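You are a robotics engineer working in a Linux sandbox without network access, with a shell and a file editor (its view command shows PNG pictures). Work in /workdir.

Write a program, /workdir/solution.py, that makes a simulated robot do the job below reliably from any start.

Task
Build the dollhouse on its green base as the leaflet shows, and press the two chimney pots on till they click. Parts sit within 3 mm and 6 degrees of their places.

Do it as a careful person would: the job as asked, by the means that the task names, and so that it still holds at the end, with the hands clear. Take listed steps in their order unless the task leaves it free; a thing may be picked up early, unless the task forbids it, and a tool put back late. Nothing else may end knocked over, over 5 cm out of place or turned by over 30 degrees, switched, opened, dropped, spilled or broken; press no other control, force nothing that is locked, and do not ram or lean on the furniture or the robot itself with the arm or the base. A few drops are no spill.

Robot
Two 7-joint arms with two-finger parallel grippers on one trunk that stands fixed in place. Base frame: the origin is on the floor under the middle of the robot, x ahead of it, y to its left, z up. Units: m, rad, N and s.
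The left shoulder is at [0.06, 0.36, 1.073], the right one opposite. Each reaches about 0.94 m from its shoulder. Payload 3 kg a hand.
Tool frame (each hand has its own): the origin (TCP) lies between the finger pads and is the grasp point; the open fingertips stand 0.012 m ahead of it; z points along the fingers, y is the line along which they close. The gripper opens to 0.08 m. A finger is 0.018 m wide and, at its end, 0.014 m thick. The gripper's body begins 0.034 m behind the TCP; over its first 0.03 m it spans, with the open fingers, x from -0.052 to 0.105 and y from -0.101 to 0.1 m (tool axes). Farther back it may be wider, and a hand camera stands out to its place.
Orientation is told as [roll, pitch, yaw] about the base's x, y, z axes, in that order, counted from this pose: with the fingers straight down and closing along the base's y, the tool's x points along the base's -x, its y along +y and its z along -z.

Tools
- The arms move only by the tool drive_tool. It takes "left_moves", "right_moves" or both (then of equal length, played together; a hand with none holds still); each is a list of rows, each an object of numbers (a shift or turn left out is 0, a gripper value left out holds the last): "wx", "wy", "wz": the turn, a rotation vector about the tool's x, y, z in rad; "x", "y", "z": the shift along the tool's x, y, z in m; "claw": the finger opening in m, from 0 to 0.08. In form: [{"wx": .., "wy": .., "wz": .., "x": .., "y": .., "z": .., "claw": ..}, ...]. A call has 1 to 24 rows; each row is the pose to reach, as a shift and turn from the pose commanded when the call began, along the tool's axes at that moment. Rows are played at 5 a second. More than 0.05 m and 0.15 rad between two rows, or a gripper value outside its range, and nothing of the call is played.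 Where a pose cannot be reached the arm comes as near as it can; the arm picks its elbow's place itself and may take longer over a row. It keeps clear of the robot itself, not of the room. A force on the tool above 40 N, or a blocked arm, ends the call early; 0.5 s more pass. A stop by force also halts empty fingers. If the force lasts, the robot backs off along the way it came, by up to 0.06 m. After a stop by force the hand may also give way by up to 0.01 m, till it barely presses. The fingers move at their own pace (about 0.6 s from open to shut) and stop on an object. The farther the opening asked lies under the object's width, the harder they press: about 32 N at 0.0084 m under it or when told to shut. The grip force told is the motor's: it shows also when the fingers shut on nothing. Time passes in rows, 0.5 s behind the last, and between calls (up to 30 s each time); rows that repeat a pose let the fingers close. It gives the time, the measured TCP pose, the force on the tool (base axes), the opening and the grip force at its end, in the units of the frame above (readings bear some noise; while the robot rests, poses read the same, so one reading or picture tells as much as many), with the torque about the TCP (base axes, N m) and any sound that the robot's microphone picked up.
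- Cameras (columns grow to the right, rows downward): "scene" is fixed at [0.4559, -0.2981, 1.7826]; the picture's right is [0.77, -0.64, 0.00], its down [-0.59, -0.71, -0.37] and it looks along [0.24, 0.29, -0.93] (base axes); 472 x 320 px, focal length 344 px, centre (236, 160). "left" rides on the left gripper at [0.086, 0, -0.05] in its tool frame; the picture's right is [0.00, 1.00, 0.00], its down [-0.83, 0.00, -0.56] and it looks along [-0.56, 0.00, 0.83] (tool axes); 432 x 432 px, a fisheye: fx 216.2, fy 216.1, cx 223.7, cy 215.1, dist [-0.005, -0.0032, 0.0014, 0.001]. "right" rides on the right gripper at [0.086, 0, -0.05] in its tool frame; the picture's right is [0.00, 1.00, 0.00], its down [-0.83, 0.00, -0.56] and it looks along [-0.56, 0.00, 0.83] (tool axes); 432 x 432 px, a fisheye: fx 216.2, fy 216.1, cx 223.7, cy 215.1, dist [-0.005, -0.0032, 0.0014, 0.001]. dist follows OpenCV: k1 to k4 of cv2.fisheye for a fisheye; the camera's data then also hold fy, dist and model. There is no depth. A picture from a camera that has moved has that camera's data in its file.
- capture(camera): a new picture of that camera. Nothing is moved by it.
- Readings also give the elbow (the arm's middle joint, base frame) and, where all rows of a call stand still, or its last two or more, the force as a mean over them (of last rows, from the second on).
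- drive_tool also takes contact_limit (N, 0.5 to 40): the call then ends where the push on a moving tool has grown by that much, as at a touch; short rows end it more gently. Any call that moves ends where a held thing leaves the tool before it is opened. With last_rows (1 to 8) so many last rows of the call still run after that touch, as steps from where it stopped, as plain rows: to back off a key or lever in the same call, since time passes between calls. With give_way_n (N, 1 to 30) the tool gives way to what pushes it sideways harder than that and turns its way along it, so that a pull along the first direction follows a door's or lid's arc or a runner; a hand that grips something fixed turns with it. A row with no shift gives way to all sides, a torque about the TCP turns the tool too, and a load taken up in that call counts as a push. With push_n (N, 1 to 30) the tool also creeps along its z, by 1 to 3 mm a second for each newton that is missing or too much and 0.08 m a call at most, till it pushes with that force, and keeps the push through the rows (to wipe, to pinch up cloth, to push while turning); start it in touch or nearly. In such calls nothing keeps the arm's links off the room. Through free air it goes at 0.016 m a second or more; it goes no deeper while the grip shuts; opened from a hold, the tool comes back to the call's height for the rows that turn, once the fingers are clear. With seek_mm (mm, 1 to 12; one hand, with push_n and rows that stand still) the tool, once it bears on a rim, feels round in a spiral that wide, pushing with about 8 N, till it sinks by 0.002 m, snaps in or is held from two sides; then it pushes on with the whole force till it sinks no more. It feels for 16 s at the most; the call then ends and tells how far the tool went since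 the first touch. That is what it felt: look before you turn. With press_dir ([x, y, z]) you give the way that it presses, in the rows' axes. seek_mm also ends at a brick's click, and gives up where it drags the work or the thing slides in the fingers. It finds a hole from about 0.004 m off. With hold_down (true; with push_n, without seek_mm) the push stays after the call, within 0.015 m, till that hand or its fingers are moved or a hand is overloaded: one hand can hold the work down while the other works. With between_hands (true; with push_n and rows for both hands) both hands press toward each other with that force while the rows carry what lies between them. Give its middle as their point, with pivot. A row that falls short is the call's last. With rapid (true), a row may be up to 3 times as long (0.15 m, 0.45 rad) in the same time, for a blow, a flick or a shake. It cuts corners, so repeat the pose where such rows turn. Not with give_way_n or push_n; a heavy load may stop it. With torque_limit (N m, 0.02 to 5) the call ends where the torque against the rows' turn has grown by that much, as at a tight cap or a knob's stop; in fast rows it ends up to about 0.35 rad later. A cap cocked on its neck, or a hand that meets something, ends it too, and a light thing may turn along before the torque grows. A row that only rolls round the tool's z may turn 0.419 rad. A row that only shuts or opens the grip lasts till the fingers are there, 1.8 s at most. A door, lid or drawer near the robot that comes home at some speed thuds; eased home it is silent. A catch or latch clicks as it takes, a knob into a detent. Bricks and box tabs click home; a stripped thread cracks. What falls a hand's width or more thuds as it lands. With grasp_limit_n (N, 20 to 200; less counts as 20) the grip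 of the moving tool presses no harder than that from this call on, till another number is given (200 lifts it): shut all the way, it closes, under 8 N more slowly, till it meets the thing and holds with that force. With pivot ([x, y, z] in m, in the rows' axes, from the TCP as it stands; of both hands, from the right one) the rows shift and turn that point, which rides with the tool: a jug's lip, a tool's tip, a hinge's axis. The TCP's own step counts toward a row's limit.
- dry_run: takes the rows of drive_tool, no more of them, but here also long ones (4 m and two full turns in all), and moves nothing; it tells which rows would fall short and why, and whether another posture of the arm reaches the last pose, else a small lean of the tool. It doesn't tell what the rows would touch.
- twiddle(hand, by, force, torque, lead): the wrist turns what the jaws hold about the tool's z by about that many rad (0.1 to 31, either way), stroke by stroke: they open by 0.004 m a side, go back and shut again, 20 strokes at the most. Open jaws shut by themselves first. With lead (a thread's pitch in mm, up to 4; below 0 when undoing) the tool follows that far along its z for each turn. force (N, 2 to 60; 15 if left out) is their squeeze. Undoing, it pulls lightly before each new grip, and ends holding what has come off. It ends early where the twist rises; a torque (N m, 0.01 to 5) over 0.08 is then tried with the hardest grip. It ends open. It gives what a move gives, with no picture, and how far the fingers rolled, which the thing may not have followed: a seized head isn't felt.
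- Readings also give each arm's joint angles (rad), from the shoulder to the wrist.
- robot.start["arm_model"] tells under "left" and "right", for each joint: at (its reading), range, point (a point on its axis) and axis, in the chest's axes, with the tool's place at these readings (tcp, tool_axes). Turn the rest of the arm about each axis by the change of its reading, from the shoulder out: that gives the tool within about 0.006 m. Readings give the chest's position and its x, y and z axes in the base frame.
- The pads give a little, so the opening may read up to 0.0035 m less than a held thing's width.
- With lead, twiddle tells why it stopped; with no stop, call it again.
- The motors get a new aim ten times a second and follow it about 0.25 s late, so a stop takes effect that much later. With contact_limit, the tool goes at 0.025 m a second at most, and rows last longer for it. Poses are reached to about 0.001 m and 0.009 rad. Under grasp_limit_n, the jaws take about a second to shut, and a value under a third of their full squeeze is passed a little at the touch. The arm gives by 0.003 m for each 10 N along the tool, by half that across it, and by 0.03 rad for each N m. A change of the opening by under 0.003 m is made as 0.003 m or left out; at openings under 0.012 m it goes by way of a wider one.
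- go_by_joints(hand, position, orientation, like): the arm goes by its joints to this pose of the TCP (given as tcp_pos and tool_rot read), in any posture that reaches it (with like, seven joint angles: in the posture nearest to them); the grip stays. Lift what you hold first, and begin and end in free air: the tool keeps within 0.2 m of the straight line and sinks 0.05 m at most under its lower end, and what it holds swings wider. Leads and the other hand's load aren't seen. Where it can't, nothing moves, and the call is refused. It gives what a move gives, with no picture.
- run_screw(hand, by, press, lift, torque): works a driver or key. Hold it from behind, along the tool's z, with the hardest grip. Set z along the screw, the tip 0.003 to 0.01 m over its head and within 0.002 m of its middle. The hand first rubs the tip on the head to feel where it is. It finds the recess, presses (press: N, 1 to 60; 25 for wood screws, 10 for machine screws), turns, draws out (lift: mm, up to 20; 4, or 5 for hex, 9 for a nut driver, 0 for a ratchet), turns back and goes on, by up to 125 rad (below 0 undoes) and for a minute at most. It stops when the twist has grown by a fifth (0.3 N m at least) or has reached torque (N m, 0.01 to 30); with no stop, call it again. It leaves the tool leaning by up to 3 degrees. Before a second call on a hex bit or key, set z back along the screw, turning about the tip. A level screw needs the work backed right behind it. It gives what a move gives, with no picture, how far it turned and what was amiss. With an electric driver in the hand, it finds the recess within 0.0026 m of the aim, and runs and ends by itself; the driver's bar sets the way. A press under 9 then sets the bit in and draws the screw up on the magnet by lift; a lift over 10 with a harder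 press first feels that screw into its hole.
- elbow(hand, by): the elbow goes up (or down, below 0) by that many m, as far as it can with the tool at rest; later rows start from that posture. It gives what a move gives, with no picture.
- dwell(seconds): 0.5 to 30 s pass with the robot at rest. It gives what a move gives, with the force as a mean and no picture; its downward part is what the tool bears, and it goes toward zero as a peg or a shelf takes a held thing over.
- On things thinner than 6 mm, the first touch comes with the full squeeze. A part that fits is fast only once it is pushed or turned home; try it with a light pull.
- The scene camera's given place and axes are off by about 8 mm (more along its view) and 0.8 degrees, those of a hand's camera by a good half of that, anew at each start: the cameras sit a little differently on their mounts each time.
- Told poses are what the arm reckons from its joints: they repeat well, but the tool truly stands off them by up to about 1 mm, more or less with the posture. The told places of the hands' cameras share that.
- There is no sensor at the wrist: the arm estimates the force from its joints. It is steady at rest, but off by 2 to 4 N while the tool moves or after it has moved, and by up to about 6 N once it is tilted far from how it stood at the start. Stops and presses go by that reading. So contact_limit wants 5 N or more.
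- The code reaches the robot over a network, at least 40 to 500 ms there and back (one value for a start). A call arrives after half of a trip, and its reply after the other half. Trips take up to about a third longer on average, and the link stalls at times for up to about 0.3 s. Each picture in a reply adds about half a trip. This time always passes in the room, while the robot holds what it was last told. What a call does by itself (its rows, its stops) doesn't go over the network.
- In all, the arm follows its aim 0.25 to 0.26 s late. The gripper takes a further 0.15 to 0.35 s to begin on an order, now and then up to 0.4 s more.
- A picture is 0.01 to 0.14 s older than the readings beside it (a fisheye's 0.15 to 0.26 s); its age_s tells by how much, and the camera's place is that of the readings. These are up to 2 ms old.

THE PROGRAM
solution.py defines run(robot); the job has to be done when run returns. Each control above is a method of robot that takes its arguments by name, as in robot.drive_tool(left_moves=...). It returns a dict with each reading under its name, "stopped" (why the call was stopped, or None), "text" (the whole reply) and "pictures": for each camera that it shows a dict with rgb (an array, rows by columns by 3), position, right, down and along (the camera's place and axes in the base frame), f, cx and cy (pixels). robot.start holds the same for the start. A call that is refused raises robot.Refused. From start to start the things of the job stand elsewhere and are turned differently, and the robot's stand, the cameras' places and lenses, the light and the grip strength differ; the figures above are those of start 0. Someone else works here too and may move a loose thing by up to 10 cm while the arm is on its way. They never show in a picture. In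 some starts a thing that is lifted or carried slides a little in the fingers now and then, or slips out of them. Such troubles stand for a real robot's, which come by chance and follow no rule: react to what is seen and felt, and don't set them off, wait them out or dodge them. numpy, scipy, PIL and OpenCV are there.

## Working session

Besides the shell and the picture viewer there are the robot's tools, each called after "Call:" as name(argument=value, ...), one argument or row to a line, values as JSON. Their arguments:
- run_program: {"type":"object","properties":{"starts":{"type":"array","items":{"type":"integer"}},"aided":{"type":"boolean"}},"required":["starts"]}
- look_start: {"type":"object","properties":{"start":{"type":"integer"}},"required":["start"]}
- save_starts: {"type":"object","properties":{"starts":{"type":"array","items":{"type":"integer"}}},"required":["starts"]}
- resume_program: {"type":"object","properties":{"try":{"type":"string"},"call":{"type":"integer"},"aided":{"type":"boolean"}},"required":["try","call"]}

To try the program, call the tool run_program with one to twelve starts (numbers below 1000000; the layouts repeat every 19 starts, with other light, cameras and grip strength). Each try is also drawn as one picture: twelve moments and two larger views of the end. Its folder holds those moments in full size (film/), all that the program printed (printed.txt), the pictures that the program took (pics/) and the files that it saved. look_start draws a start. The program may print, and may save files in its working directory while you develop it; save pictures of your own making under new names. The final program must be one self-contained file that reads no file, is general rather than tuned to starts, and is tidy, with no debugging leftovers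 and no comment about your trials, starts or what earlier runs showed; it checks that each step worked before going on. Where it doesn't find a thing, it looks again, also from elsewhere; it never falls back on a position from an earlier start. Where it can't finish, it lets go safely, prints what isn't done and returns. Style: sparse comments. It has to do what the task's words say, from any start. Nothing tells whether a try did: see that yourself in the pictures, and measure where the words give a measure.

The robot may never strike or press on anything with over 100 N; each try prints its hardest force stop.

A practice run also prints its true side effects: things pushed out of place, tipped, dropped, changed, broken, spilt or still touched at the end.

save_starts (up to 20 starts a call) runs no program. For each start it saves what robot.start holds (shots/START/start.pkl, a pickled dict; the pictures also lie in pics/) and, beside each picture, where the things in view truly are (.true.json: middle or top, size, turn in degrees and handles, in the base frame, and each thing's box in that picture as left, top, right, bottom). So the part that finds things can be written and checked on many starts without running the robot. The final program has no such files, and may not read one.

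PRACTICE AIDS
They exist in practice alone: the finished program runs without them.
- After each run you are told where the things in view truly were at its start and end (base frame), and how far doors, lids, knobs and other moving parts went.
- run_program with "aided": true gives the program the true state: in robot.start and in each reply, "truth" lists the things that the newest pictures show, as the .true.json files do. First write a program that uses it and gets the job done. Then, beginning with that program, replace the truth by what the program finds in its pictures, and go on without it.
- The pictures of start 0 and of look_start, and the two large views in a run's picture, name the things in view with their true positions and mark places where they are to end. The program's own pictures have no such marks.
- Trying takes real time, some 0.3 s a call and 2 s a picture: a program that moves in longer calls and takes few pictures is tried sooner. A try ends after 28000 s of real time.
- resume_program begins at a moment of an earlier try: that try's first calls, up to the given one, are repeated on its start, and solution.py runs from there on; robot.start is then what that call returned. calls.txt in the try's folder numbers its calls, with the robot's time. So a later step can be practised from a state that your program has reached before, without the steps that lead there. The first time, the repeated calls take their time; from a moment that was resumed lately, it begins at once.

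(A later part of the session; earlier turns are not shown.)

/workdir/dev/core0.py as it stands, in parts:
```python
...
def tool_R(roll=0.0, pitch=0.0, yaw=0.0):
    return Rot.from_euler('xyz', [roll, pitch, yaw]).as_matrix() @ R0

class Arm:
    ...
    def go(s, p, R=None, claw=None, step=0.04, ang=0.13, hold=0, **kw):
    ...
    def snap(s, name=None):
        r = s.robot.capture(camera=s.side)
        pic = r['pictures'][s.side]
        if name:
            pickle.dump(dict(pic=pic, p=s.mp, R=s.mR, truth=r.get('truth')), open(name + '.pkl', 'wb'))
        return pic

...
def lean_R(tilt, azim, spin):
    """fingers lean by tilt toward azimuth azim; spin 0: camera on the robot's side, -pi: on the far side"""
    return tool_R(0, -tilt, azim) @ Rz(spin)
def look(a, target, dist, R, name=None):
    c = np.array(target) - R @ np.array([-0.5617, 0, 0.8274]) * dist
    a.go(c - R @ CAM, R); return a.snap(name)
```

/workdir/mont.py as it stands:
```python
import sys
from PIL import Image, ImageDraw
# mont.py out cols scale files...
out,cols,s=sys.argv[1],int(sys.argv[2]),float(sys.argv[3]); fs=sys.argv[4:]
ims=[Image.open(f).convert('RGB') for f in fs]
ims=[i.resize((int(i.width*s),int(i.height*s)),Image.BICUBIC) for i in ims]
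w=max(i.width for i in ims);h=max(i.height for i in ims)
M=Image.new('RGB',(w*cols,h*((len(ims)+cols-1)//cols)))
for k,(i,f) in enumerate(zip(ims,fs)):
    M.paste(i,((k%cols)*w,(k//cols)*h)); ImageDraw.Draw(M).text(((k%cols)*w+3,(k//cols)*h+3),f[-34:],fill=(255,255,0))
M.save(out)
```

View /workdir/v/a.png

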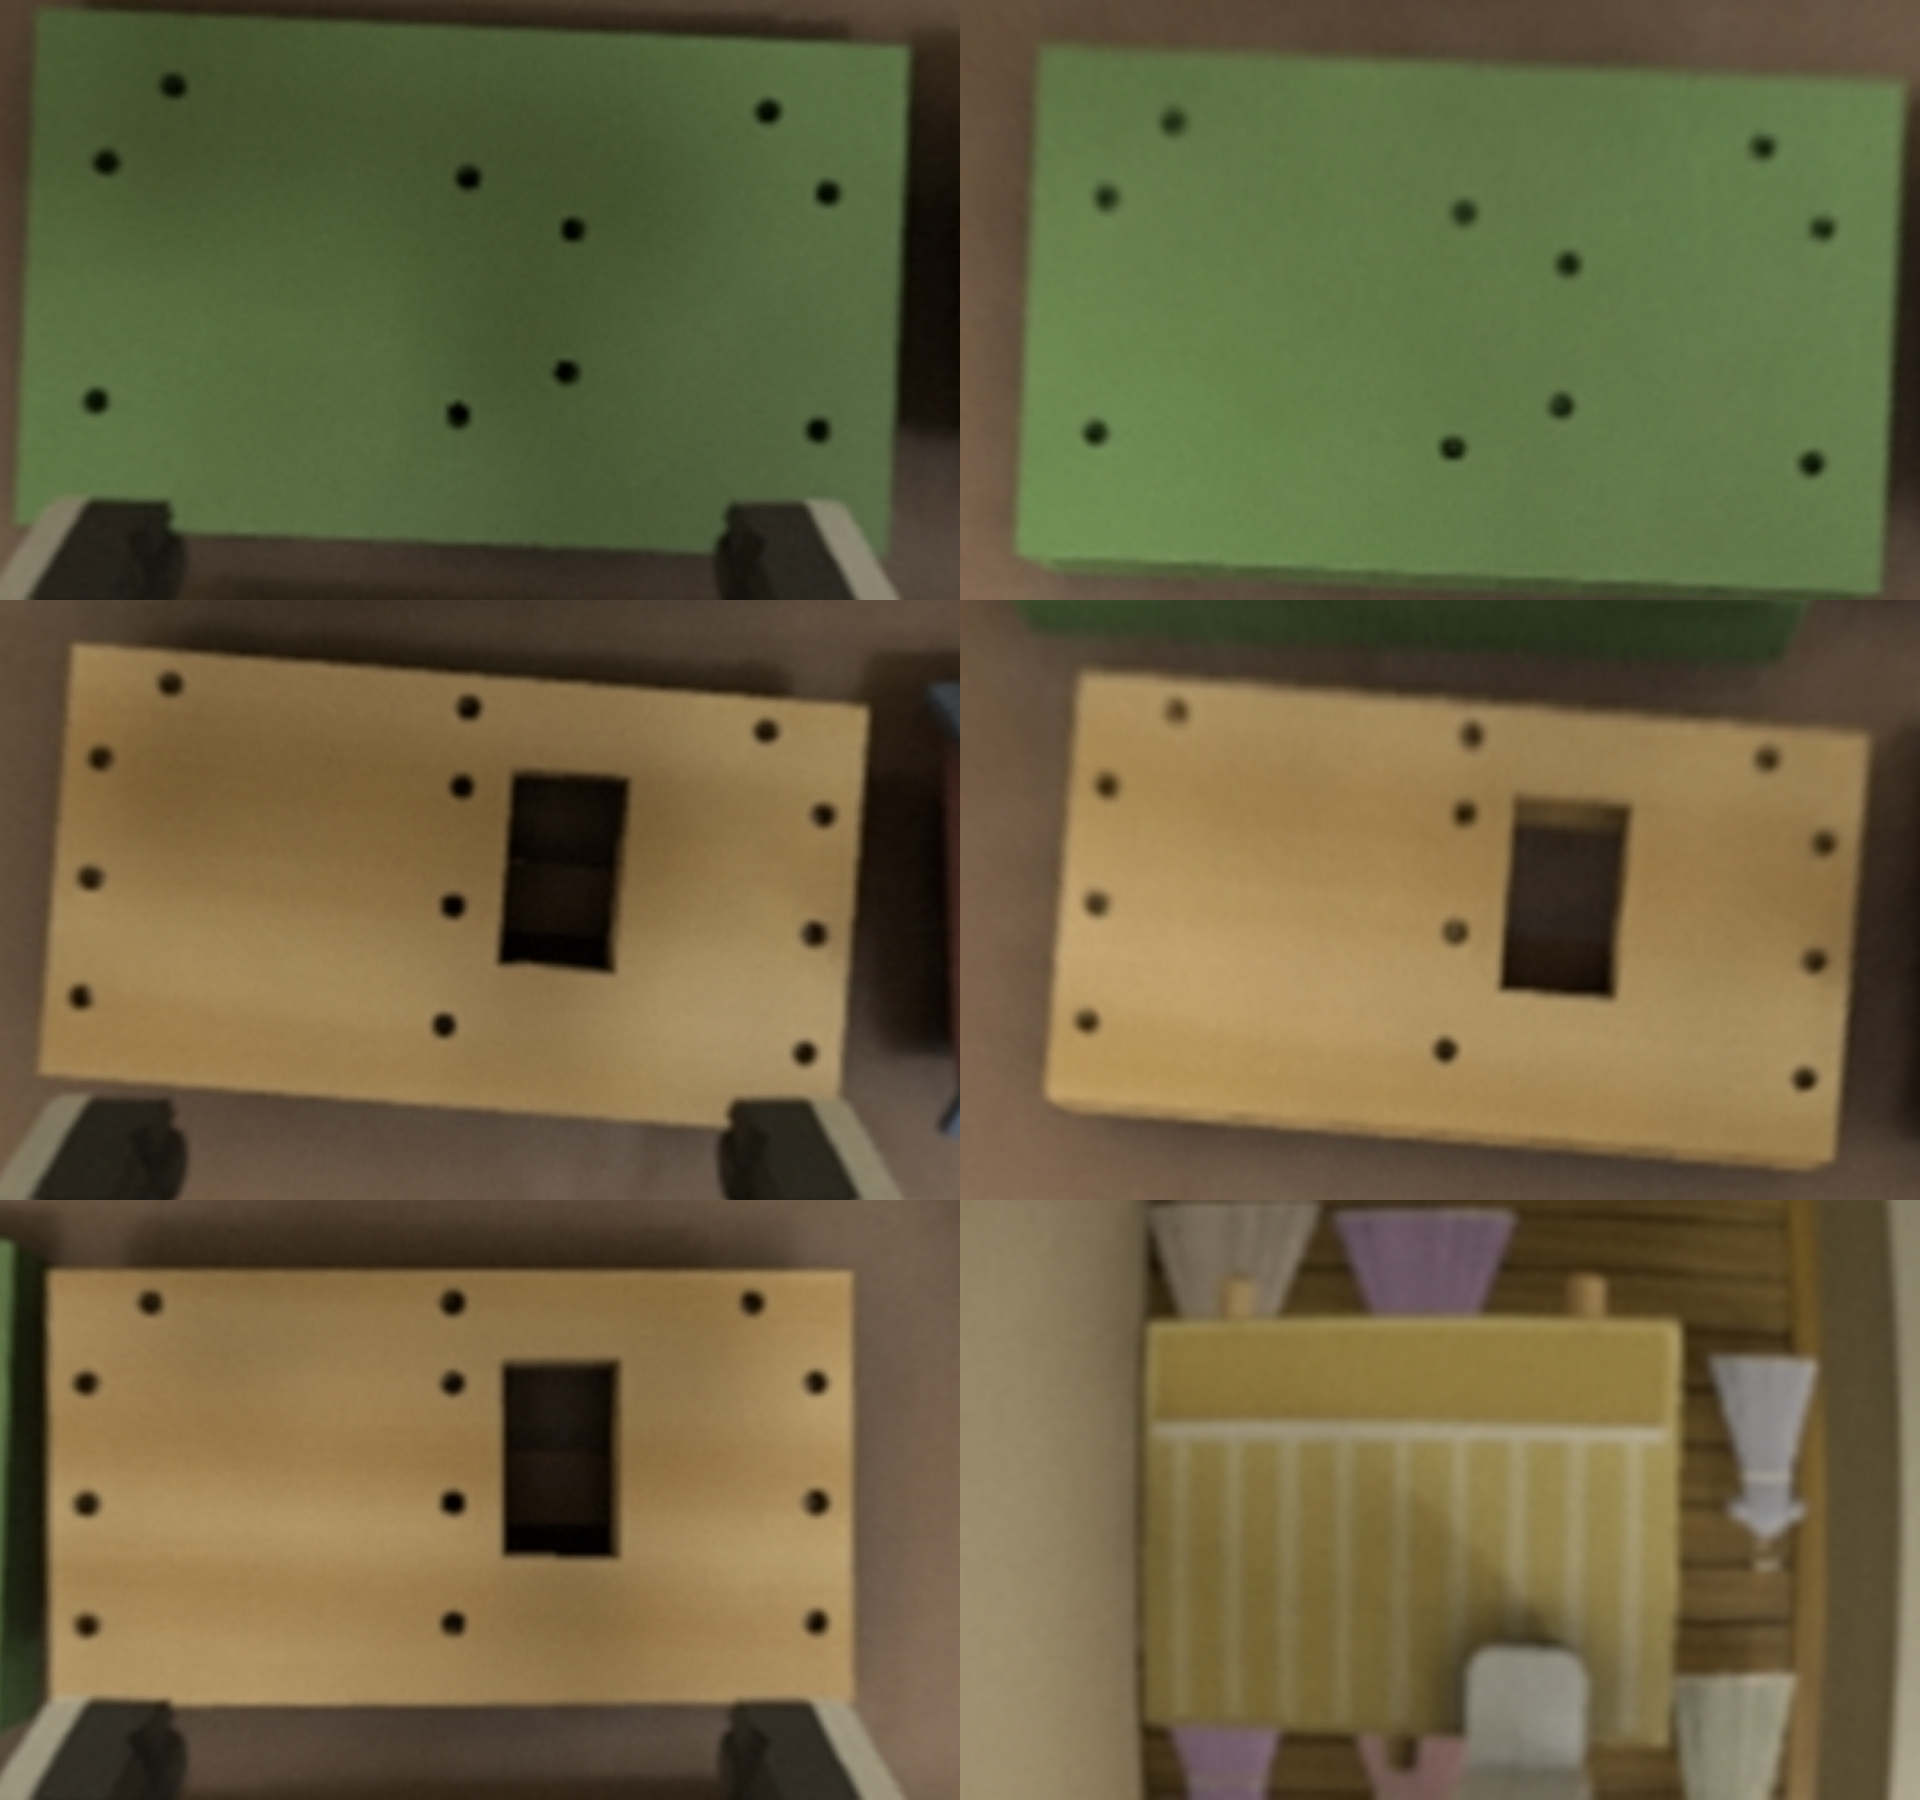

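```bash
cd /workdir; cat dev/core0.py > solution.py; cat >> solution.py <<'E'

def tr(r, name):
    return [(t['centre'], t['yaw'], t['tilt']) for t in r['truth'] if t['name'] == name]
def run(robot):
    a = Arm(robot, 'right'); b = Arm(robot, 'left')
    a.go([0.55, -0.3, 1.0])
    R = tool_R(0, 0, np.radians(4))
    P = np.array([0.635, 0.208, 0.795])
    b.go(P + [0, 0, 0.1], R, claw=0.03)
    b.go(P, step=0.02)
    r = b.go(b.p, claw=0.0, hold=4)
    for dx, dy in ((0, 0), (0.001, 0), (0.0015, 0), (0.002, 0), (0.003, 0), (-0.002, 0), (0, 0.001), (0, 0.002), (0, -0.002), (0, 0.003), (0, 0)):
        b.go([b.p[0], b.p[1], P[2] + 0.012], step=0.005)
        b.go(P + [dx, dy, 0.012], hold=1)
        print('offset', dx, dy, b.mp - P, b.F, tr(b.last, 'side wall')[-1])
        for dz in (0.007, 0.005, 0.003, 0.0):
            r = b.go(P + [dx, dy, dz], step=0.002, hold=1)
            print('   ', dz, np.round((b.mp - P) * 1000, 1), b.F, b.last['left_torque'], tr(r, 'side wall')[-1], [l for l in r['text'].split('\n') if 'sound' in l or 'hear' in l])
            if b.F[2] > 8: break
    b.go(b.p, claw=0.03, hold=3); b.go([0.6, 0.36, 1.0] * np.array([0, 0, 1]) + b.p * [1, 1, 0]); b.go([0.55, 0.4, 1.0])
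    t = np.radians(-95); U = np.array([np.cos(t), np.sin(t), 0]); V = np.array([-U[1], U[0], 0])
    G = np.array([0.66, -0.05, 0.749]) + U * 0.071
    a.go(G + [0, 0, 0.1], tool_R(0, 0, t + np.pi / 2), claw=0.07)
    a.go(G + [0, 0, 0.02], step=0.02); a.snap('f0')
    a.go(G, step=0.005, contact_limit=8); a.snap('f1')
    r = a.go(a.p, claw=0.0, hold=4); print(a.w, tr(r, 'house floor'))
    r = a.go(G + [0, 0, 0.02], step=0.005); print(a.w, a.F, tr(r, 'house floor'))
    r = a.go(G + [0, 0, 0.15]); print(a.w, a.F, a.last['right_torque'], tr(r, 'house floor'))
    a.snap('f2')
    r = a.go([0.6, -0.35, 0.95]); print(a.w, a.F, tr(r, 'house floor'))
    look(b, [0.66, -0.05, 0.73], 0.22, lean_R(0, 0, 0), 'stand')
    robot.capture(camera='scene')
    b.go([0.7, 0.2, 0.95], claw=0.0)
    R = lean_R(0.3, -0.3, 0.3)
    b.go([0.80, -0.037, 0.8], R); r = b.go([0.80, -0.037, 0.74], step=0.005, contact_limit=6); print(b.mp, b.F)
    for k in range(7):
        r = b.go(b.p + [0, 0.01, 0], step=0.005); print(b.mp, b.F, tr(r, 'house base'))
    b.go(b.p + [0, 0, 0.1])
E
```

```text
(no output)
```

Call:
run_program(
  starts=[0],
  aided=true,
)

```text
start 0: the program ran to its end; ended at 116 s after 92 calls; force stops 0; side effects: none; picture: runs/008_start0/film.png
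truly, at the start (base frame, m): house base middle [0.821, -0.037, 0.729], turned -92.0 degrees; staircase middle [0.894, -0.455, 0.764], turned -87.0 degrees; door wall middle [0.845, 0.292, 0.769], turned -92.0 degrees; toy door middle [0.786, 0.396, 0.756], turned -92.0 degrees; toy window middle [0.784, 0.328, 0.746], turned -92.0 degrees; side wall middle [0.638, 0.399, 0.769], turned 4.0 degrees; inner wall middle [0.64, 0.361, 0.769], turned 4.0 degrees; side wall middle [0.643, 0.323, 0.769], turned 4.0 degrees; house floor middle [0.66, -0.05, 0.742], turned -95.0 degrees; window wall middle [0.895, 0.291, 0.769], turned -92.0 degrees; toy window middle [0.781, 0.261, 0.746], turned -92.0 degrees; toy window middle [0.779, 0.193, 0.746], turned -92.0 degrees; side wall middle [0.645, 0.285, 0.769], turned 4.0 degrees; inner wall middle [0.648, 0.247, 0.769], turned 4.0 degrees; side wall middle [0.65, 0.209, 0.769], turned 4.0 degrees; house floor middle [0.817, -0.265, 0.742], turned -90.0 degrees
truly, at the end (base frame, m): house base middle [0.87, -0.012, 0.729], turned -92.0 degrees; staircase middle [0.894, -0.455, 0.764], turned -87.0 degrees; door wall middle [0.845, 0.292, 0.769], turned -92.0 degrees; toy door middle [0.786, 0.396, 0.756], turned -92.0 degrees; toy window middle [0.784, 0.328, 0.746], turned -92.0 degrees; side wall middle [0.638, 0.399, 0.769], turned 5.0 degrees; inner wall middle [0.642, 0.361, 0.769], turned 5.0 degrees; side wall middle [0.645, 0.323, 0.769], turned 5.0 degrees; house floor middle [0.66, -0.05, 0.742], turned -95.0 degrees; window wall middle [0.895, 0.291, 0.769], turned -92.0 degrees; toy window middle [0.781, 0.261, 0.746], turned -92.0 degrees; toy window middle [0.779, 0.193, 0.746], turned -92.0 degrees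; side wall middle [0.648, 0.285, 0.769], turned 5.0 degrees; inner wall middle [0.651, 0.247, 0.769], turned 5.0 degrees; side wall middle [0.651, 0.209, 0.777], turned 4.0 degrees; house floor middle [0.817, -0.265, 0.742], turned -90.0 degrees
2.6  7.4] [-1.7  0.   4. ] [0.18, -0.11, 0.26] ([0.651, 0.212, 0.777], 4.0, 0) []
    0.003 [-0.2  2.4  7.3] [-3.3  0.5  8.3] [0.19, -0.08, 0.27] ([0.651, 0.212, 0.777], 4.0, 0) []
offset 0 0 [0.     0.0002 0.0116] [-0.8 -1.4 -0.8] ([0.651, 0.209, 0.781], 4.0, 0)
    0.007 [ 0.  -0.1  7.2] [-0.5 -1.6 -0.5] [0.23, -0.28, 0.15] ([0.651, 0.209, 0.777], 4.0, 0) []
    0.005 [ 0.  -0.1  7.2] [-2.  -1.3  3.6] [0.26, -0.25, 0.16] ([0.651, 0.209, 0.777], 4.0, 0) []
    0.003 [ 0.1 -0.3  7.1] [-3.6 -0.9  7.8] [0.28, -0.21, 0.17] ([0.651, 0.209, 0.777], 4.0, 0) []
    0.0 [ 0.4 -0.5  7.1] [-6.  -0.3 14.1] [0.32, -0.15, 0.19] ([0.651, 0.209, 0.777], 4.0, 0) []
short left 0.007123903424387497 [0.635 0.208 0.795] [0.6353 0.2075 0.8021] t: 79.2
left_tcp_pos: [0.6353, 0.2075, 0.8021]
left_tool_rot: [-0.003, 0.002, 0.066]
left_contact_force: [-0.4, -1.6, -0.7]
left_mean force: [-0.37, -1.59, -0.65]
left_torque: [0.24, -0.22, 0.14]
left
short left 0.007136525765384712 [0.6353 0.2075 1.    ] [0.6347 0.2071 0.9929] t: 80.8
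left_tcp_pos: [0.6347, 0.2071, 0.9929]
left_tool_rot: [-0.003, 0.002, 0.066]
left_contact_force: [-0.1, 0.0, -0.4]
left_torque: [-0.02, -0.26, 0.07]
left_width: 0.0299
left_gripper_force: 0.0

STOP stopped in row 3 (right hand): the force on the tool changed by as much as was asked; the commanded pose now lies on the row's line, as far along as the tool got
0.0 [([0.66, -0.05, 0.742], -95.0, 0), ([0.817, -0.265, 0.742], -90.0, 0)]
0.0 [ 0.8 -0.5 -1.4] [([0.66, -0.05, 0.742], -95.0, 0), ([0.817, -0.265, 0.742], -90.0, 0)]
0.0 [ 1.5  0.5 -2.4] [-0.12, 0.06, -0.13] [([0.66, -0.05, 0.742], -95.0, 0), ([0.817, -0.265, 0.742], -90.0, 0)]
0.0 [0.4 1.5 0.2] [([0.66, -0.05, 0.742], -95.0, 0), ([0.817, -0.265, 0.742], -90.0, 0)]
STOP stopped in row 13 (left hand): the force on the tool changed by as much as was asked; the commanded pose now lies on the row's line, as far along as the tool got
[ 0.8002 -0.0367  0.7523] [ 0.1 -0.3  0.5]
[ 0.7995 -0.0275  0.7517] [-3.5  1.9  7.4] [([0.869, -0.012, 0.729], -92.0, 0)]
[ 0.7999 -0.0169  0.7517] [0.2 0.2 0.1] [([0.869, -0.012, 0.729], -92.0, 0)]
[ 0.7995 -0.0071  0.7517] [-0.9  1.2 -0.3] [([0.869, -0.012, 0.729], -92.0, 0)]
[0.8005 0.0027 0.7521] [-0.1 -0.4  0.4] [([0.869, -0.012, 0.729], -92.0, 0)]
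[0.7994 0.0128 0.7514] [-0.2 -0.3  0.4] [([0.869, -0.012, 0.729], -92.0, 0)]
[0.8    0.0225 0.7515] [0.2 0.1 0.6] [([0.869, -0.012, 0.729], -92.0, 0)]
[0.7998 0.0329 0.7524] [-0.7 -0.3 -1.4] [([0.87, -0.012, 0.729], -92.0, 0)]
```

```bash
cd /workdir; head -52 runs/008_start0/printed.txt | cut -c1-170;  python3 mont.py v/a.png 3 1.5 $(ls runs/008_start0/pics/*.png | tail -5)
```

```text
offset 0 0 [-0.0004 -0.0003  0.0116] [-0.7 -0.3 -0.9] ([0.651, 0.209, 0.781], 4.0, 0)
    0.007 [-0.4 -0.4  6.6] [-0.4  0.1 -0.2] [-0.09, -0.02, 0.09] ([0.651, 0.209, 0.776], 4.0, 0) []
    0.005 [-0.4 -0.4  5.2] [-0.4 -0.5 -0.2] [-0.01, -0.06, 0.1] ([0.651, 0.209, 0.774], 4.0, 0) []
    0.003 [-0.3 -0.4  3.5] [-0.6 -0.3 -0.7] [-0.04, -0.12, 0.1] ([0.651, 0.209, 0.773], 4.0, 0) []
    0.0 [-0.1 -0.5 -0.2] [-0.6 -0.1 -0.5] [-0.02, -0.12, 0.09] ([0.651, 0.209, 0.769], 4.0, 0) []
offset 0.001 0 [0.001  0.0004 0.0118] [-1.1 -0.3  0.1] ([0.652, 0.21, 0.781], 4.0, 0)
    0.007 [0.9 0.4 7.2] [-1.   0.   0.4] [0.2, -0.22, 0.02] ([0.652, 0.21, 0.776], 4.0, 0) []
    0.005 [0.7 0.2 6.7] [-2.7  0.3  4.6] [0.24, -0.15, 0.05] ([0.651, 0.209, 0.776], 4.0, 0) []
    0.003 [ 0.4 -0.1  6.6] [-3.5  0.5  6.6] [0.25, -0.12, 0.06] ([0.651, 0.209, 0.776], 4.0, 0) []
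    0.0 [0.9 0.6 0.3] [-1.  -1.   0.7] [0.3, -0.16, 0.01] ([0.652, 0.21, 0.769], 4.0, 0) []
offset 0.0015 0 [0.0011 0.0003 0.0118] [-0.2 -1.4 -0.3] ([0.652, 0.21, 0.781], 4.0, 0)
    0.007 [ 1.6 -0.3  6.8] [-0.2 -0.4 -0.3] [0.24, -0.07, -0.02] ([0.652, 0.209, 0.776], 4.0, 0) []
    0.005 [ 1.2 -0.4  6.1] [-1.4 -0.5  2.4] [0.25, 0.03, -0.02] ([0.652, 0.209, 0.775], 4.0, 0) []
    0.003 [ 1.3 -0.5  2.7] [-0.5 -0.7 -0.5] [0.22, -0.09, -0.07] ([0.652, 0.209, 0.772], 4.0, 0) []
    0.0 [ 1.5 -0.4  0.4] [-0.4 -1.1  0.2] [0.24, -0.11, -0.01] ([0.652, 0.209, 0.769], 4.0, 0) []
offset 0.002 0 [0.0019 0.0001 0.0116] [-0.3 -1.  -1. ] ([0.653, 0.209, 0.781], 4.0, 0)
    0.007 [1.8 0.2 6.9] [-0.9 -0.8 -0.8] [0.25, -0.17, 0.0] ([0.653, 0.21, 0.776], 4.0, 0) []
    0.005 [1.6 0.  6.4] [-2.8 -0.6  3.1] [0.32, -0.09, 0.02] ([0.652, 0.209, 0.776], 4.0, 0) []
    0.003 [ 1.5 -0.1  6.3] [-3.5 -0.3  5.4] [0.33, -0.07, 0.03] ([0.652, 0.209, 0.775], 4.0, 0) []
    0.0 [2.2 0.3 0.1] [-0.4 -1.1 -0.8] [0.14, -0.08, -0.01] ([0.653, 0.21, 0.769], 4.0, 0) []
offset 0.003 0 [ 0.0024 -0.0002  0.0116] [-0.7 -1.1 -0.9] ([0.653, 0.209, 0.781], 4.0, 0)
    0.007 [ 2.8 -0.1  7.3] [-0.4 -1.6 -0.8] [0.31, -0.17, 0.07] ([0.654, 0.209, 0.776], 4.0, 0) []
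    0.005 [2.5 0.  6.7] [-1.7 -1.4  1.4] [0.26, -0.17, 0.1] ([0.653, 0.209, 0.776], 4.0, 0) []
    0.003 [ 2.3 -0.2  6.4] [-3.3 -1.   5.8] [0.27, -0.13, 0.11] ([0.653, 0.209, 0.775], 4.0, 0) []
    0.0 [ 3.1  0.5 -0.1] [-1.6 -1.5  0.8] [0.19, -0.16, 0.16] ([0.654, 0.21, 0.769], 4.0, 0) []
offset -0.002 0 [-0.0016 -0.0003  0.0125] [-0.2 -0.7 -0.1] ([0.649, 0.209, 0.782], 4.0, 0)
    0.007 [-1.9  0.   7.3] [ 0.5 -0.3  1.5] [0.11, 0.03, 0.19] ([0.649, 0.209, 0.777], 4.0, 0) []
    0.005 [-1.8 -0.1  7.3] [-0.6 -0.1  5.1] [0.14, 0.07, 0.2] ([0.649, 0.209, 0.777], 4.0, 0) []
    0.003 [-1.8 -0.2  7.3] [-2.3  0.4  9.4] [0.17, 0.1, 0.21] ([0.649, 0.209, 0.777], 4.0, 0) []
offset 0 0.001 [-0.0003  0.0008  0.012 ] [ 0.5 -0.6  0.6] ([0.651, 0.21, 0.781], 4.0, 0)
    0.007 [-0.3  0.7  7.3] [ 0.2 -0.8  2.1] [0.05, -0.11, 0.21] ([0.651, 0.21, 0.777], 4.0, 0) []
    0.005 [-0.2  0.6  7.3] [-0.9 -0.4  5.6] [0.08, -0.1, 0.22] ([0.651, 0.21, 0.777], 4.0, 0) []
    0.003 [0.2 0.6 7.3] [-1.9 -0.3  9.7] [0.15, -0.08, 0.21] ([0.651, 0.21, 0.777], 4.0, 0) []
offset 0 0.002 [0.0005 0.0016 0.0117] [ 0.2 -1.1  0.6] ([0.651, 0.211, 0.781], 4.0, 0)
    0.007 [-0.2  2.1  7.4] [ 0.5 -1.3  2. ] [0.14, -0.04, 0.13] ([0.651, 0.212, 0.777], 4.0, 0) []
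    0.005 [-0.2  2.   7.4] [-0.7 -0.9  5.7] [0.19, 0.0, 0.14] ([0.651, 0.211, 0.777], 4.0, 0) []
    0.003 [0.  1.9 7.4] [-2.3 -0.4  9.8] [0.2, 0.03, 0.14] ([0.651, 0.211, 0.777], 4.0, 0) []
offset 0 -0.002 [-0.0003 -0.0019  0.0119] [ 0.2 -0.5  0.6] ([0.65, 0.207, 0.781], 4.0, 0)
    0.007 [-0.3 -2.1  7.3] [ 0.  -0.7  1.8] [0.08, -0.02, 0.07] ([0.65, 0.207, 0.777], 4.0, 0) []
    0.005 [-0.2 -2.1  7.3] [-0.8 -0.3  5. ] [0.1, 0.0, 0.09] ([0.65, 0.207, 0.777], 4.0, 0) []
    0.003 [-0.1 -2.3  7.2] [-2.7  0.   9.4] [0.15, 0.04, 0.09] ([0.651, 0.207, 0.777], 4.0, 0) []
offset 0 0.003 [-0.0002  0.0029  0.012 ] [-0.4 -1.4 -0.8] ([0.651, 0.212, 0.781], 4.0, 0)
    0.007 [-0.4  2.6  7.4] [-0.4 -0.4 -0.3] [0.15, -0.15, 0.24] ([0.65, 0.212, 0.777], 4.0, 0) []
    0.005 [-0.4  2.6  7.4] [-1.7  0.   4. ] [0.18, -0.11, 0.26] ([0.651, 0.212, 0.777], 4.0, 0) []
    0.003 [-0.2  2.4  7.3] [-3.3  0.5  8.3] [0.19, -0.08, 0.27] ([0.651, 0.212, 0.777], 4.0, 0) []
offset 0 0 [0.     0.0002 0.0116] [-0.8 -1.4 -0.8] ([0.651, 0.209, 0.781], 4.0, 0)
    0.007 [ 0.  -0.1  7.2] [-0.5 -1.6 -0.5] [0.23, -0.28, 0.15] ([0.651, 0.209, 0.777], 4.0, 0) []
    0.005 [ 0.  -0.1  7.2] [-2.  -1.3  3.6] [0.26, -0.25, 0.16] ([0.651, 0.209, 0.777], 4.0, 0) []
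    0.003 [ 0.1 -0.3  7.1] [-3.6 -0.9  7.8] [0.28, -0.21, 0.17] ([0.651, 0.209, 0.777], 4.0, 0) []
    0.0 [ 0.4 -0.5  7.1] [-6.  -0.3 14.1] [0.32, -0.15, 0.19] ([0.651, 0.209, 0.777], 4.0, 0) []
short left 0.007123903424387497 [0.635 0.208 0.795] [0.6353 0.2075 0.8021] t: 79.2
left_tcp_pos: [0.6353, 0.2075, 0.8021]
```

View /workdir/v/a.png

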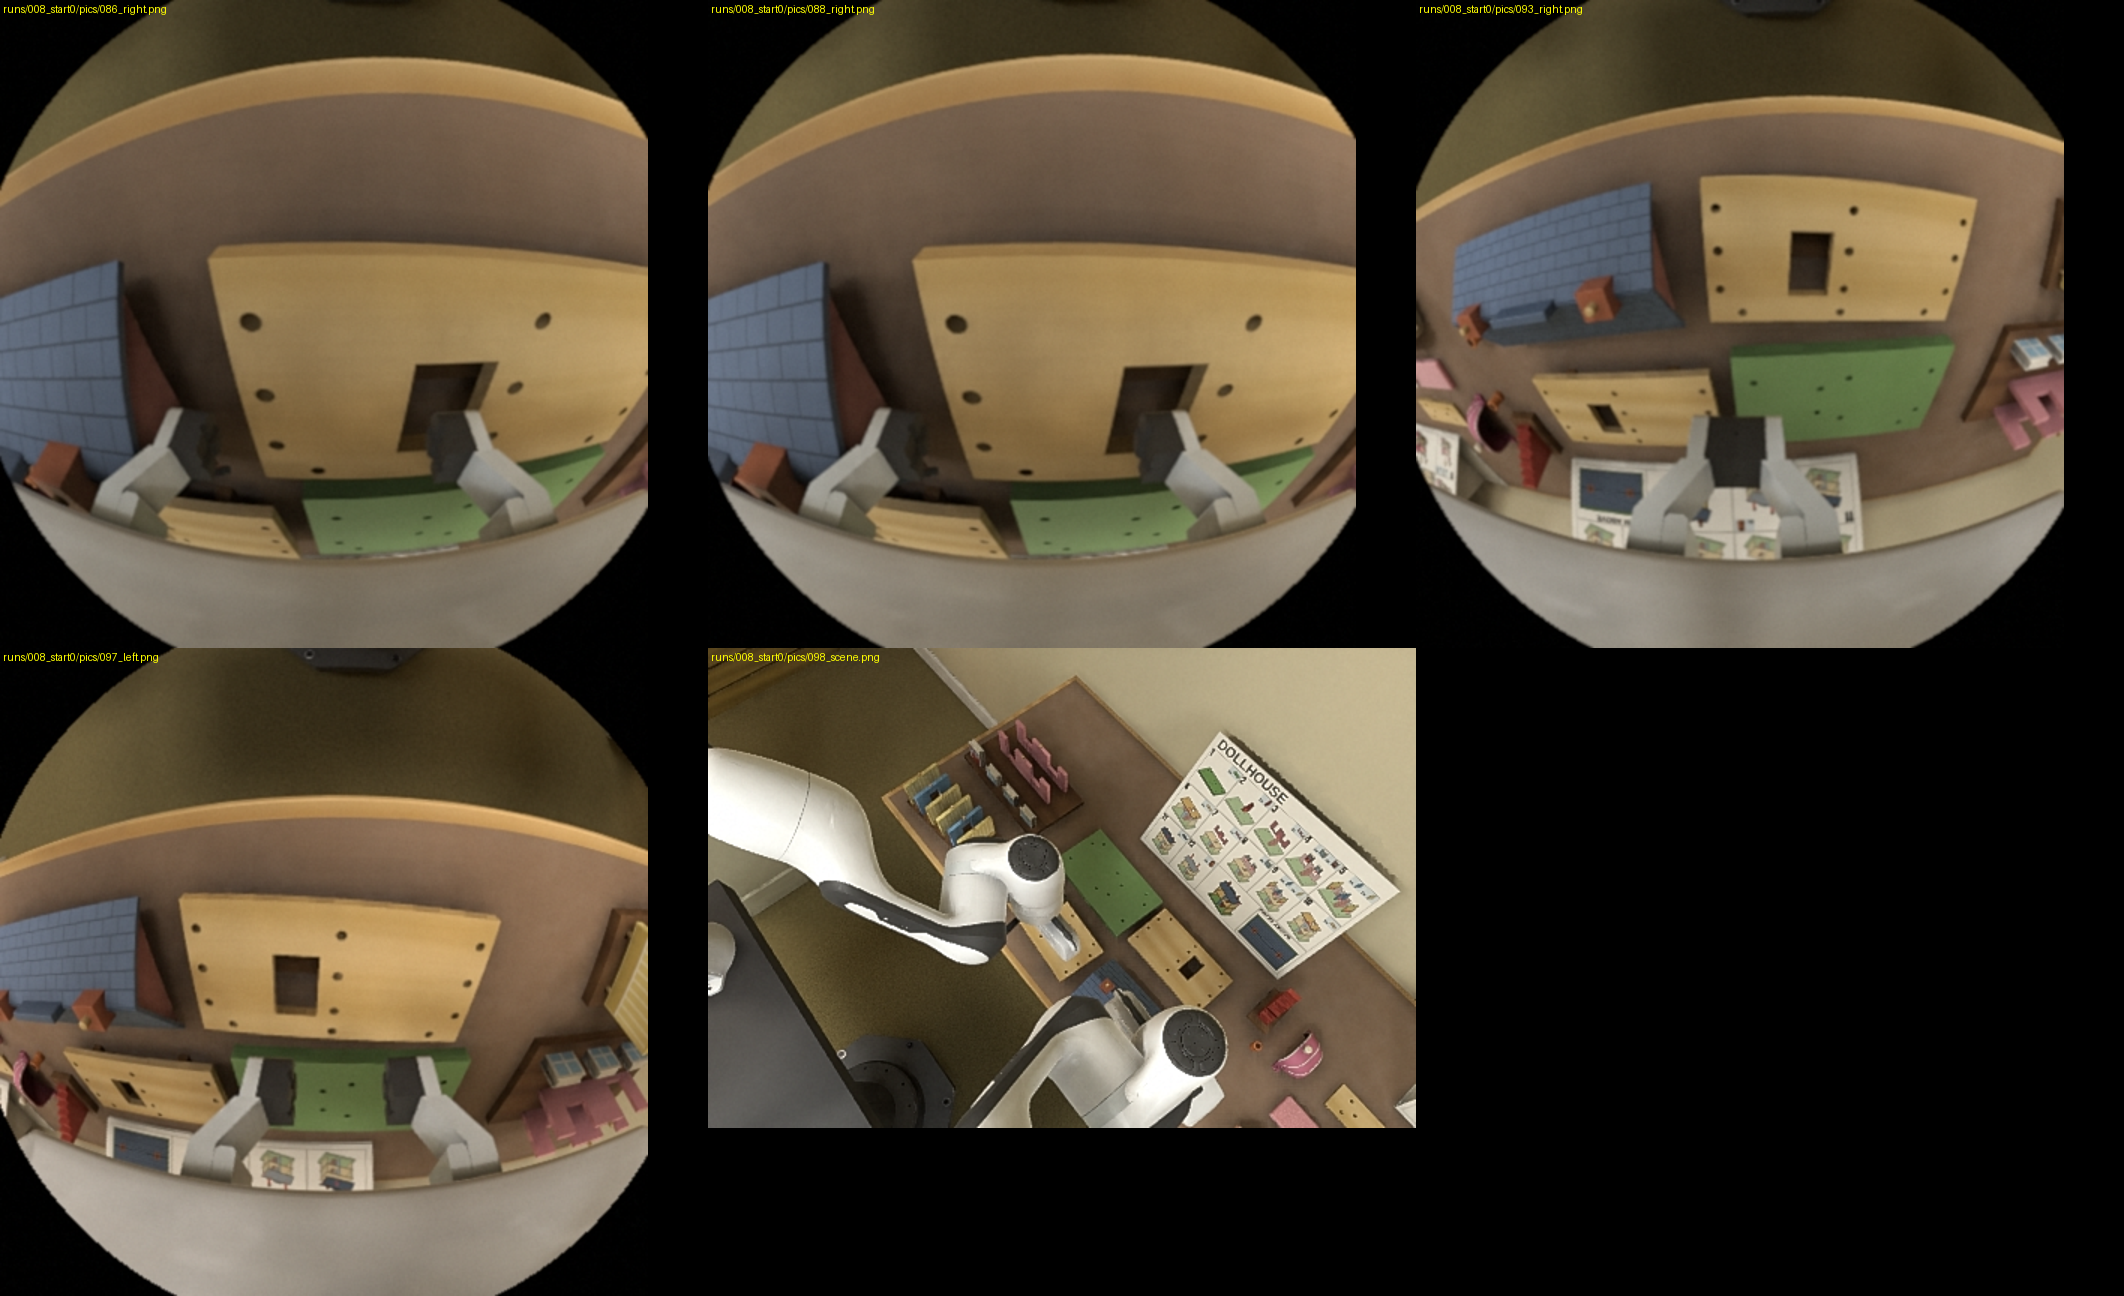

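```bash
cd /workdir; cat dev/core0.py > solution.py; cat >> solution.py <<'E'

def tr(r, name):
    return [(t['centre'], t['yaw'], t['tilt']) for t in r['truth'] if t['name'] == name]
def run(robot):
    a = Arm(robot, 'right'); b = Arm(robot, 'left')
    b.go([0.55, 0.4, 1.0])
    t = np.radians(-95); U = np.array([np.cos(t), np.sin(t), 0]); V = np.array([-U[1], U[0], 0])
    G = np.array([0.66, -0.05, 0.747]) + U * 0.0265 - V * 0.0355
    a.go(G + [0, 0, 0.1], tool_R(0, 0, t + np.pi), claw=0.048)
    print(a.last['text'])
    a.go(G + [0, 0, 0.02], step=0.02); a.snap('f0')
    a.go(G, step=0.005, contact_limit=8); a.snap('f1')
    r = a.go(a.p, claw=0.0, hold=4); print(a.w, tr(r, 'house floor'))
    r = a.go(G + [0, 0, 0.02], step=0.005); print(a.w, a.F, tr(r, 'house floor'))
    r = a.go(G + [0, 0, 0.15]); print(a.w, a.F, a.last['right_torque'], tr(r, 'house floor'))
    a.snap('f2')
    r = a.go([0.5, -0.4, 0.95]); print(a.w, a.F, tr(r, 'house floor'))
    look(b, [0.66, -0.05, 0.73], 0.22, lean_R(0, 0, 0), 'stand')
    robot.capture(camera='scene')
    b.go([0.7, 0.2, 0.95], lean_R(0, 0, 1.57)); b.go([0.7, 0.1, 0.95], lean_R(0.6, 0, 3.14))
    look(b, [0.66, -0.05, 0.73], 0.2, lean_R(0.6, 0, 3.14), 'stand2')
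    look(b, [0.65, -0.17, 0.75], 0.2, lean_R(0.9, -1.3, 0), 'roofend') if 0 else None
E
```

```text
(no output)
```

Call:
run_program(
  starts=[0],
  aided=true,
)

```text
start 0: the program ran to its end; ended at 27 s after 18 calls; force stops 0; side effects: house floor0 is still touched; picture: runs/009_start0/film.png
truly, at the start (base frame, m): house base middle [0.821, -0.037, 0.729], turned -92.0 degrees; staircase middle [0.894, -0.455, 0.764], turned -87.0 degrees; door wall middle [0.845, 0.292, 0.769], turned -92.0 degrees; toy door middle [0.786, 0.396, 0.756], turned -92.0 degrees; toy window middle [0.784, 0.328, 0.746], turned -92.0 degrees; side wall middle [0.638, 0.399, 0.769], turned 4.0 degrees; inner wall middle [0.64, 0.361, 0.769], turned 4.0 degrees; side wall middle [0.643, 0.323, 0.769], turned 4.0 degrees; house floor middle [0.66, -0.05, 0.742], turned -95.0 degrees; window wall middle [0.895, 0.291, 0.769], turned -92.0 degrees; toy window middle [0.781, 0.261, 0.746], turned -92.0 degrees; toy window middle [0.779, 0.193, 0.746], turned -92.0 degrees; side wall middle [0.645, 0.285, 0.769], turned 4.0 degrees; inner wall middle [0.648, 0.247, 0.769], turned 4.0 degrees; side wall middle [0.65, 0.209, 0.769], turned 4.0 degrees; house floor middle [0.817, -0.265, 0.742], turned -90.0 degrees
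truly, at the end (base frame, m): house base middle [0.821, -0.037, 0.729], turned -92.0 degrees; staircase middle [0.894, -0.455, 0.764], turned -87.0 degrees; door wall middle [0.845, 0.292, 0.769], turned -92.0 degrees; toy door middle [0.786, 0.396, 0.756], turned -92.0 degrees; toy window middle [0.784, 0.328, 0.746], turned -92.0 degrees; side wall middle [0.638, 0.399, 0.769], turned 4.0 degrees; inner wall middle [0.64, 0.361, 0.769], turned 4.0 degrees; side wall middle [0.643, 0.323, 0.769], turned 4.0 degrees; house floor middle [0.539, -0.376, 0.945], turned -95.0 degrees; window wall middle [0.895, 0.291, 0.769], turned -92.0 degrees; toy window middle [0.781, 0.261, 0.746], turned -92.0 degrees; toy window middle [0.779, 0.193, 0.746], turned -92.0 degrees; side wall middle [0.645, 0.285, 0.769], turned 4.0 degrees; inner wall middle [0.648, 0.247, 0.769], turned 4.0 degrees; side wall middle [0.65, 0.209, 0.769], turned 4.0 degrees; house floor middle [0.817, -0.265, 0.742], turned -90.0 degrees
t: 4.5
left_tcp_pos: [0.5497, 0.4, 1.0001]
left_tool_rot: [0.0, -0.002, -0.002]
left_contact_force: [-1.4, 0.1, -0.2]
left_torque: [0.08, -0.26, 0.08]
left_width: 0.0799
left_gripper_force: 0.0
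left_joint angles: [-0.003, -0.077, -0.077, 2.358, -0.009, 0.859, -0.077]
left_elbow: [0.1179, 0.3672, 1.3941]
right_tcp_pos: [0.622, -0.0736, 0.847]
right_tool_rot: [-0.002, 0.002, 1.484]
right_contact_force: [0.4, 0.4, -0.2]
right_torque: [-0.08, 0.03, -0.06]
right_width: 0.0479
right_gripper_force: 0.1
right_joint angles: [0.272, 0.564, 0.209, 1.902, -0.18, 0.693, -0.894]
right_elbow: [0.2842, -0.2801, 1.297]
right joints allow a turn about the tool's z of: [3.665, -3.142]
chest position: [-0.0, 0.0001, 1.0729]
chest axes: [[1.0, 0.0, 0.0001], [0.0, 1.0, 0.0001], [-0.0001, -0.0001, 1.0]]
0.0354 [([0.661, -0.05, 0.743], -95.0, 0), ([0.817, -0.265, 0.742], -90.0, 0)]
0.0354 [ 1.  -0.6 -2.2] [([0.66, -0.05, 0.762], -95.0, 0), ([0.817, -0.265, 0.742], -90.0, 0)]
0.0354 [ 2.1 -0.7 -1.2] [-0.05, 0.35, 0.02] [([0.661, -0.05, 0.892], -95.0, 0), ([0.817, -0.265, 0.742], -90.0, 0)]
0.0354 [ 1.2  0.1 -2.1] [([0.539, -0.376, 0.945], -95.0, 0), ([0.817, -0.265, 0.742], -90.0, 0)]
```

```bash
cd /workdir; python3 mont.py v/a.png 3 1.5 $(ls runs/009_start0/pics/*.png | tail -6)
```

```text
(no output)
```

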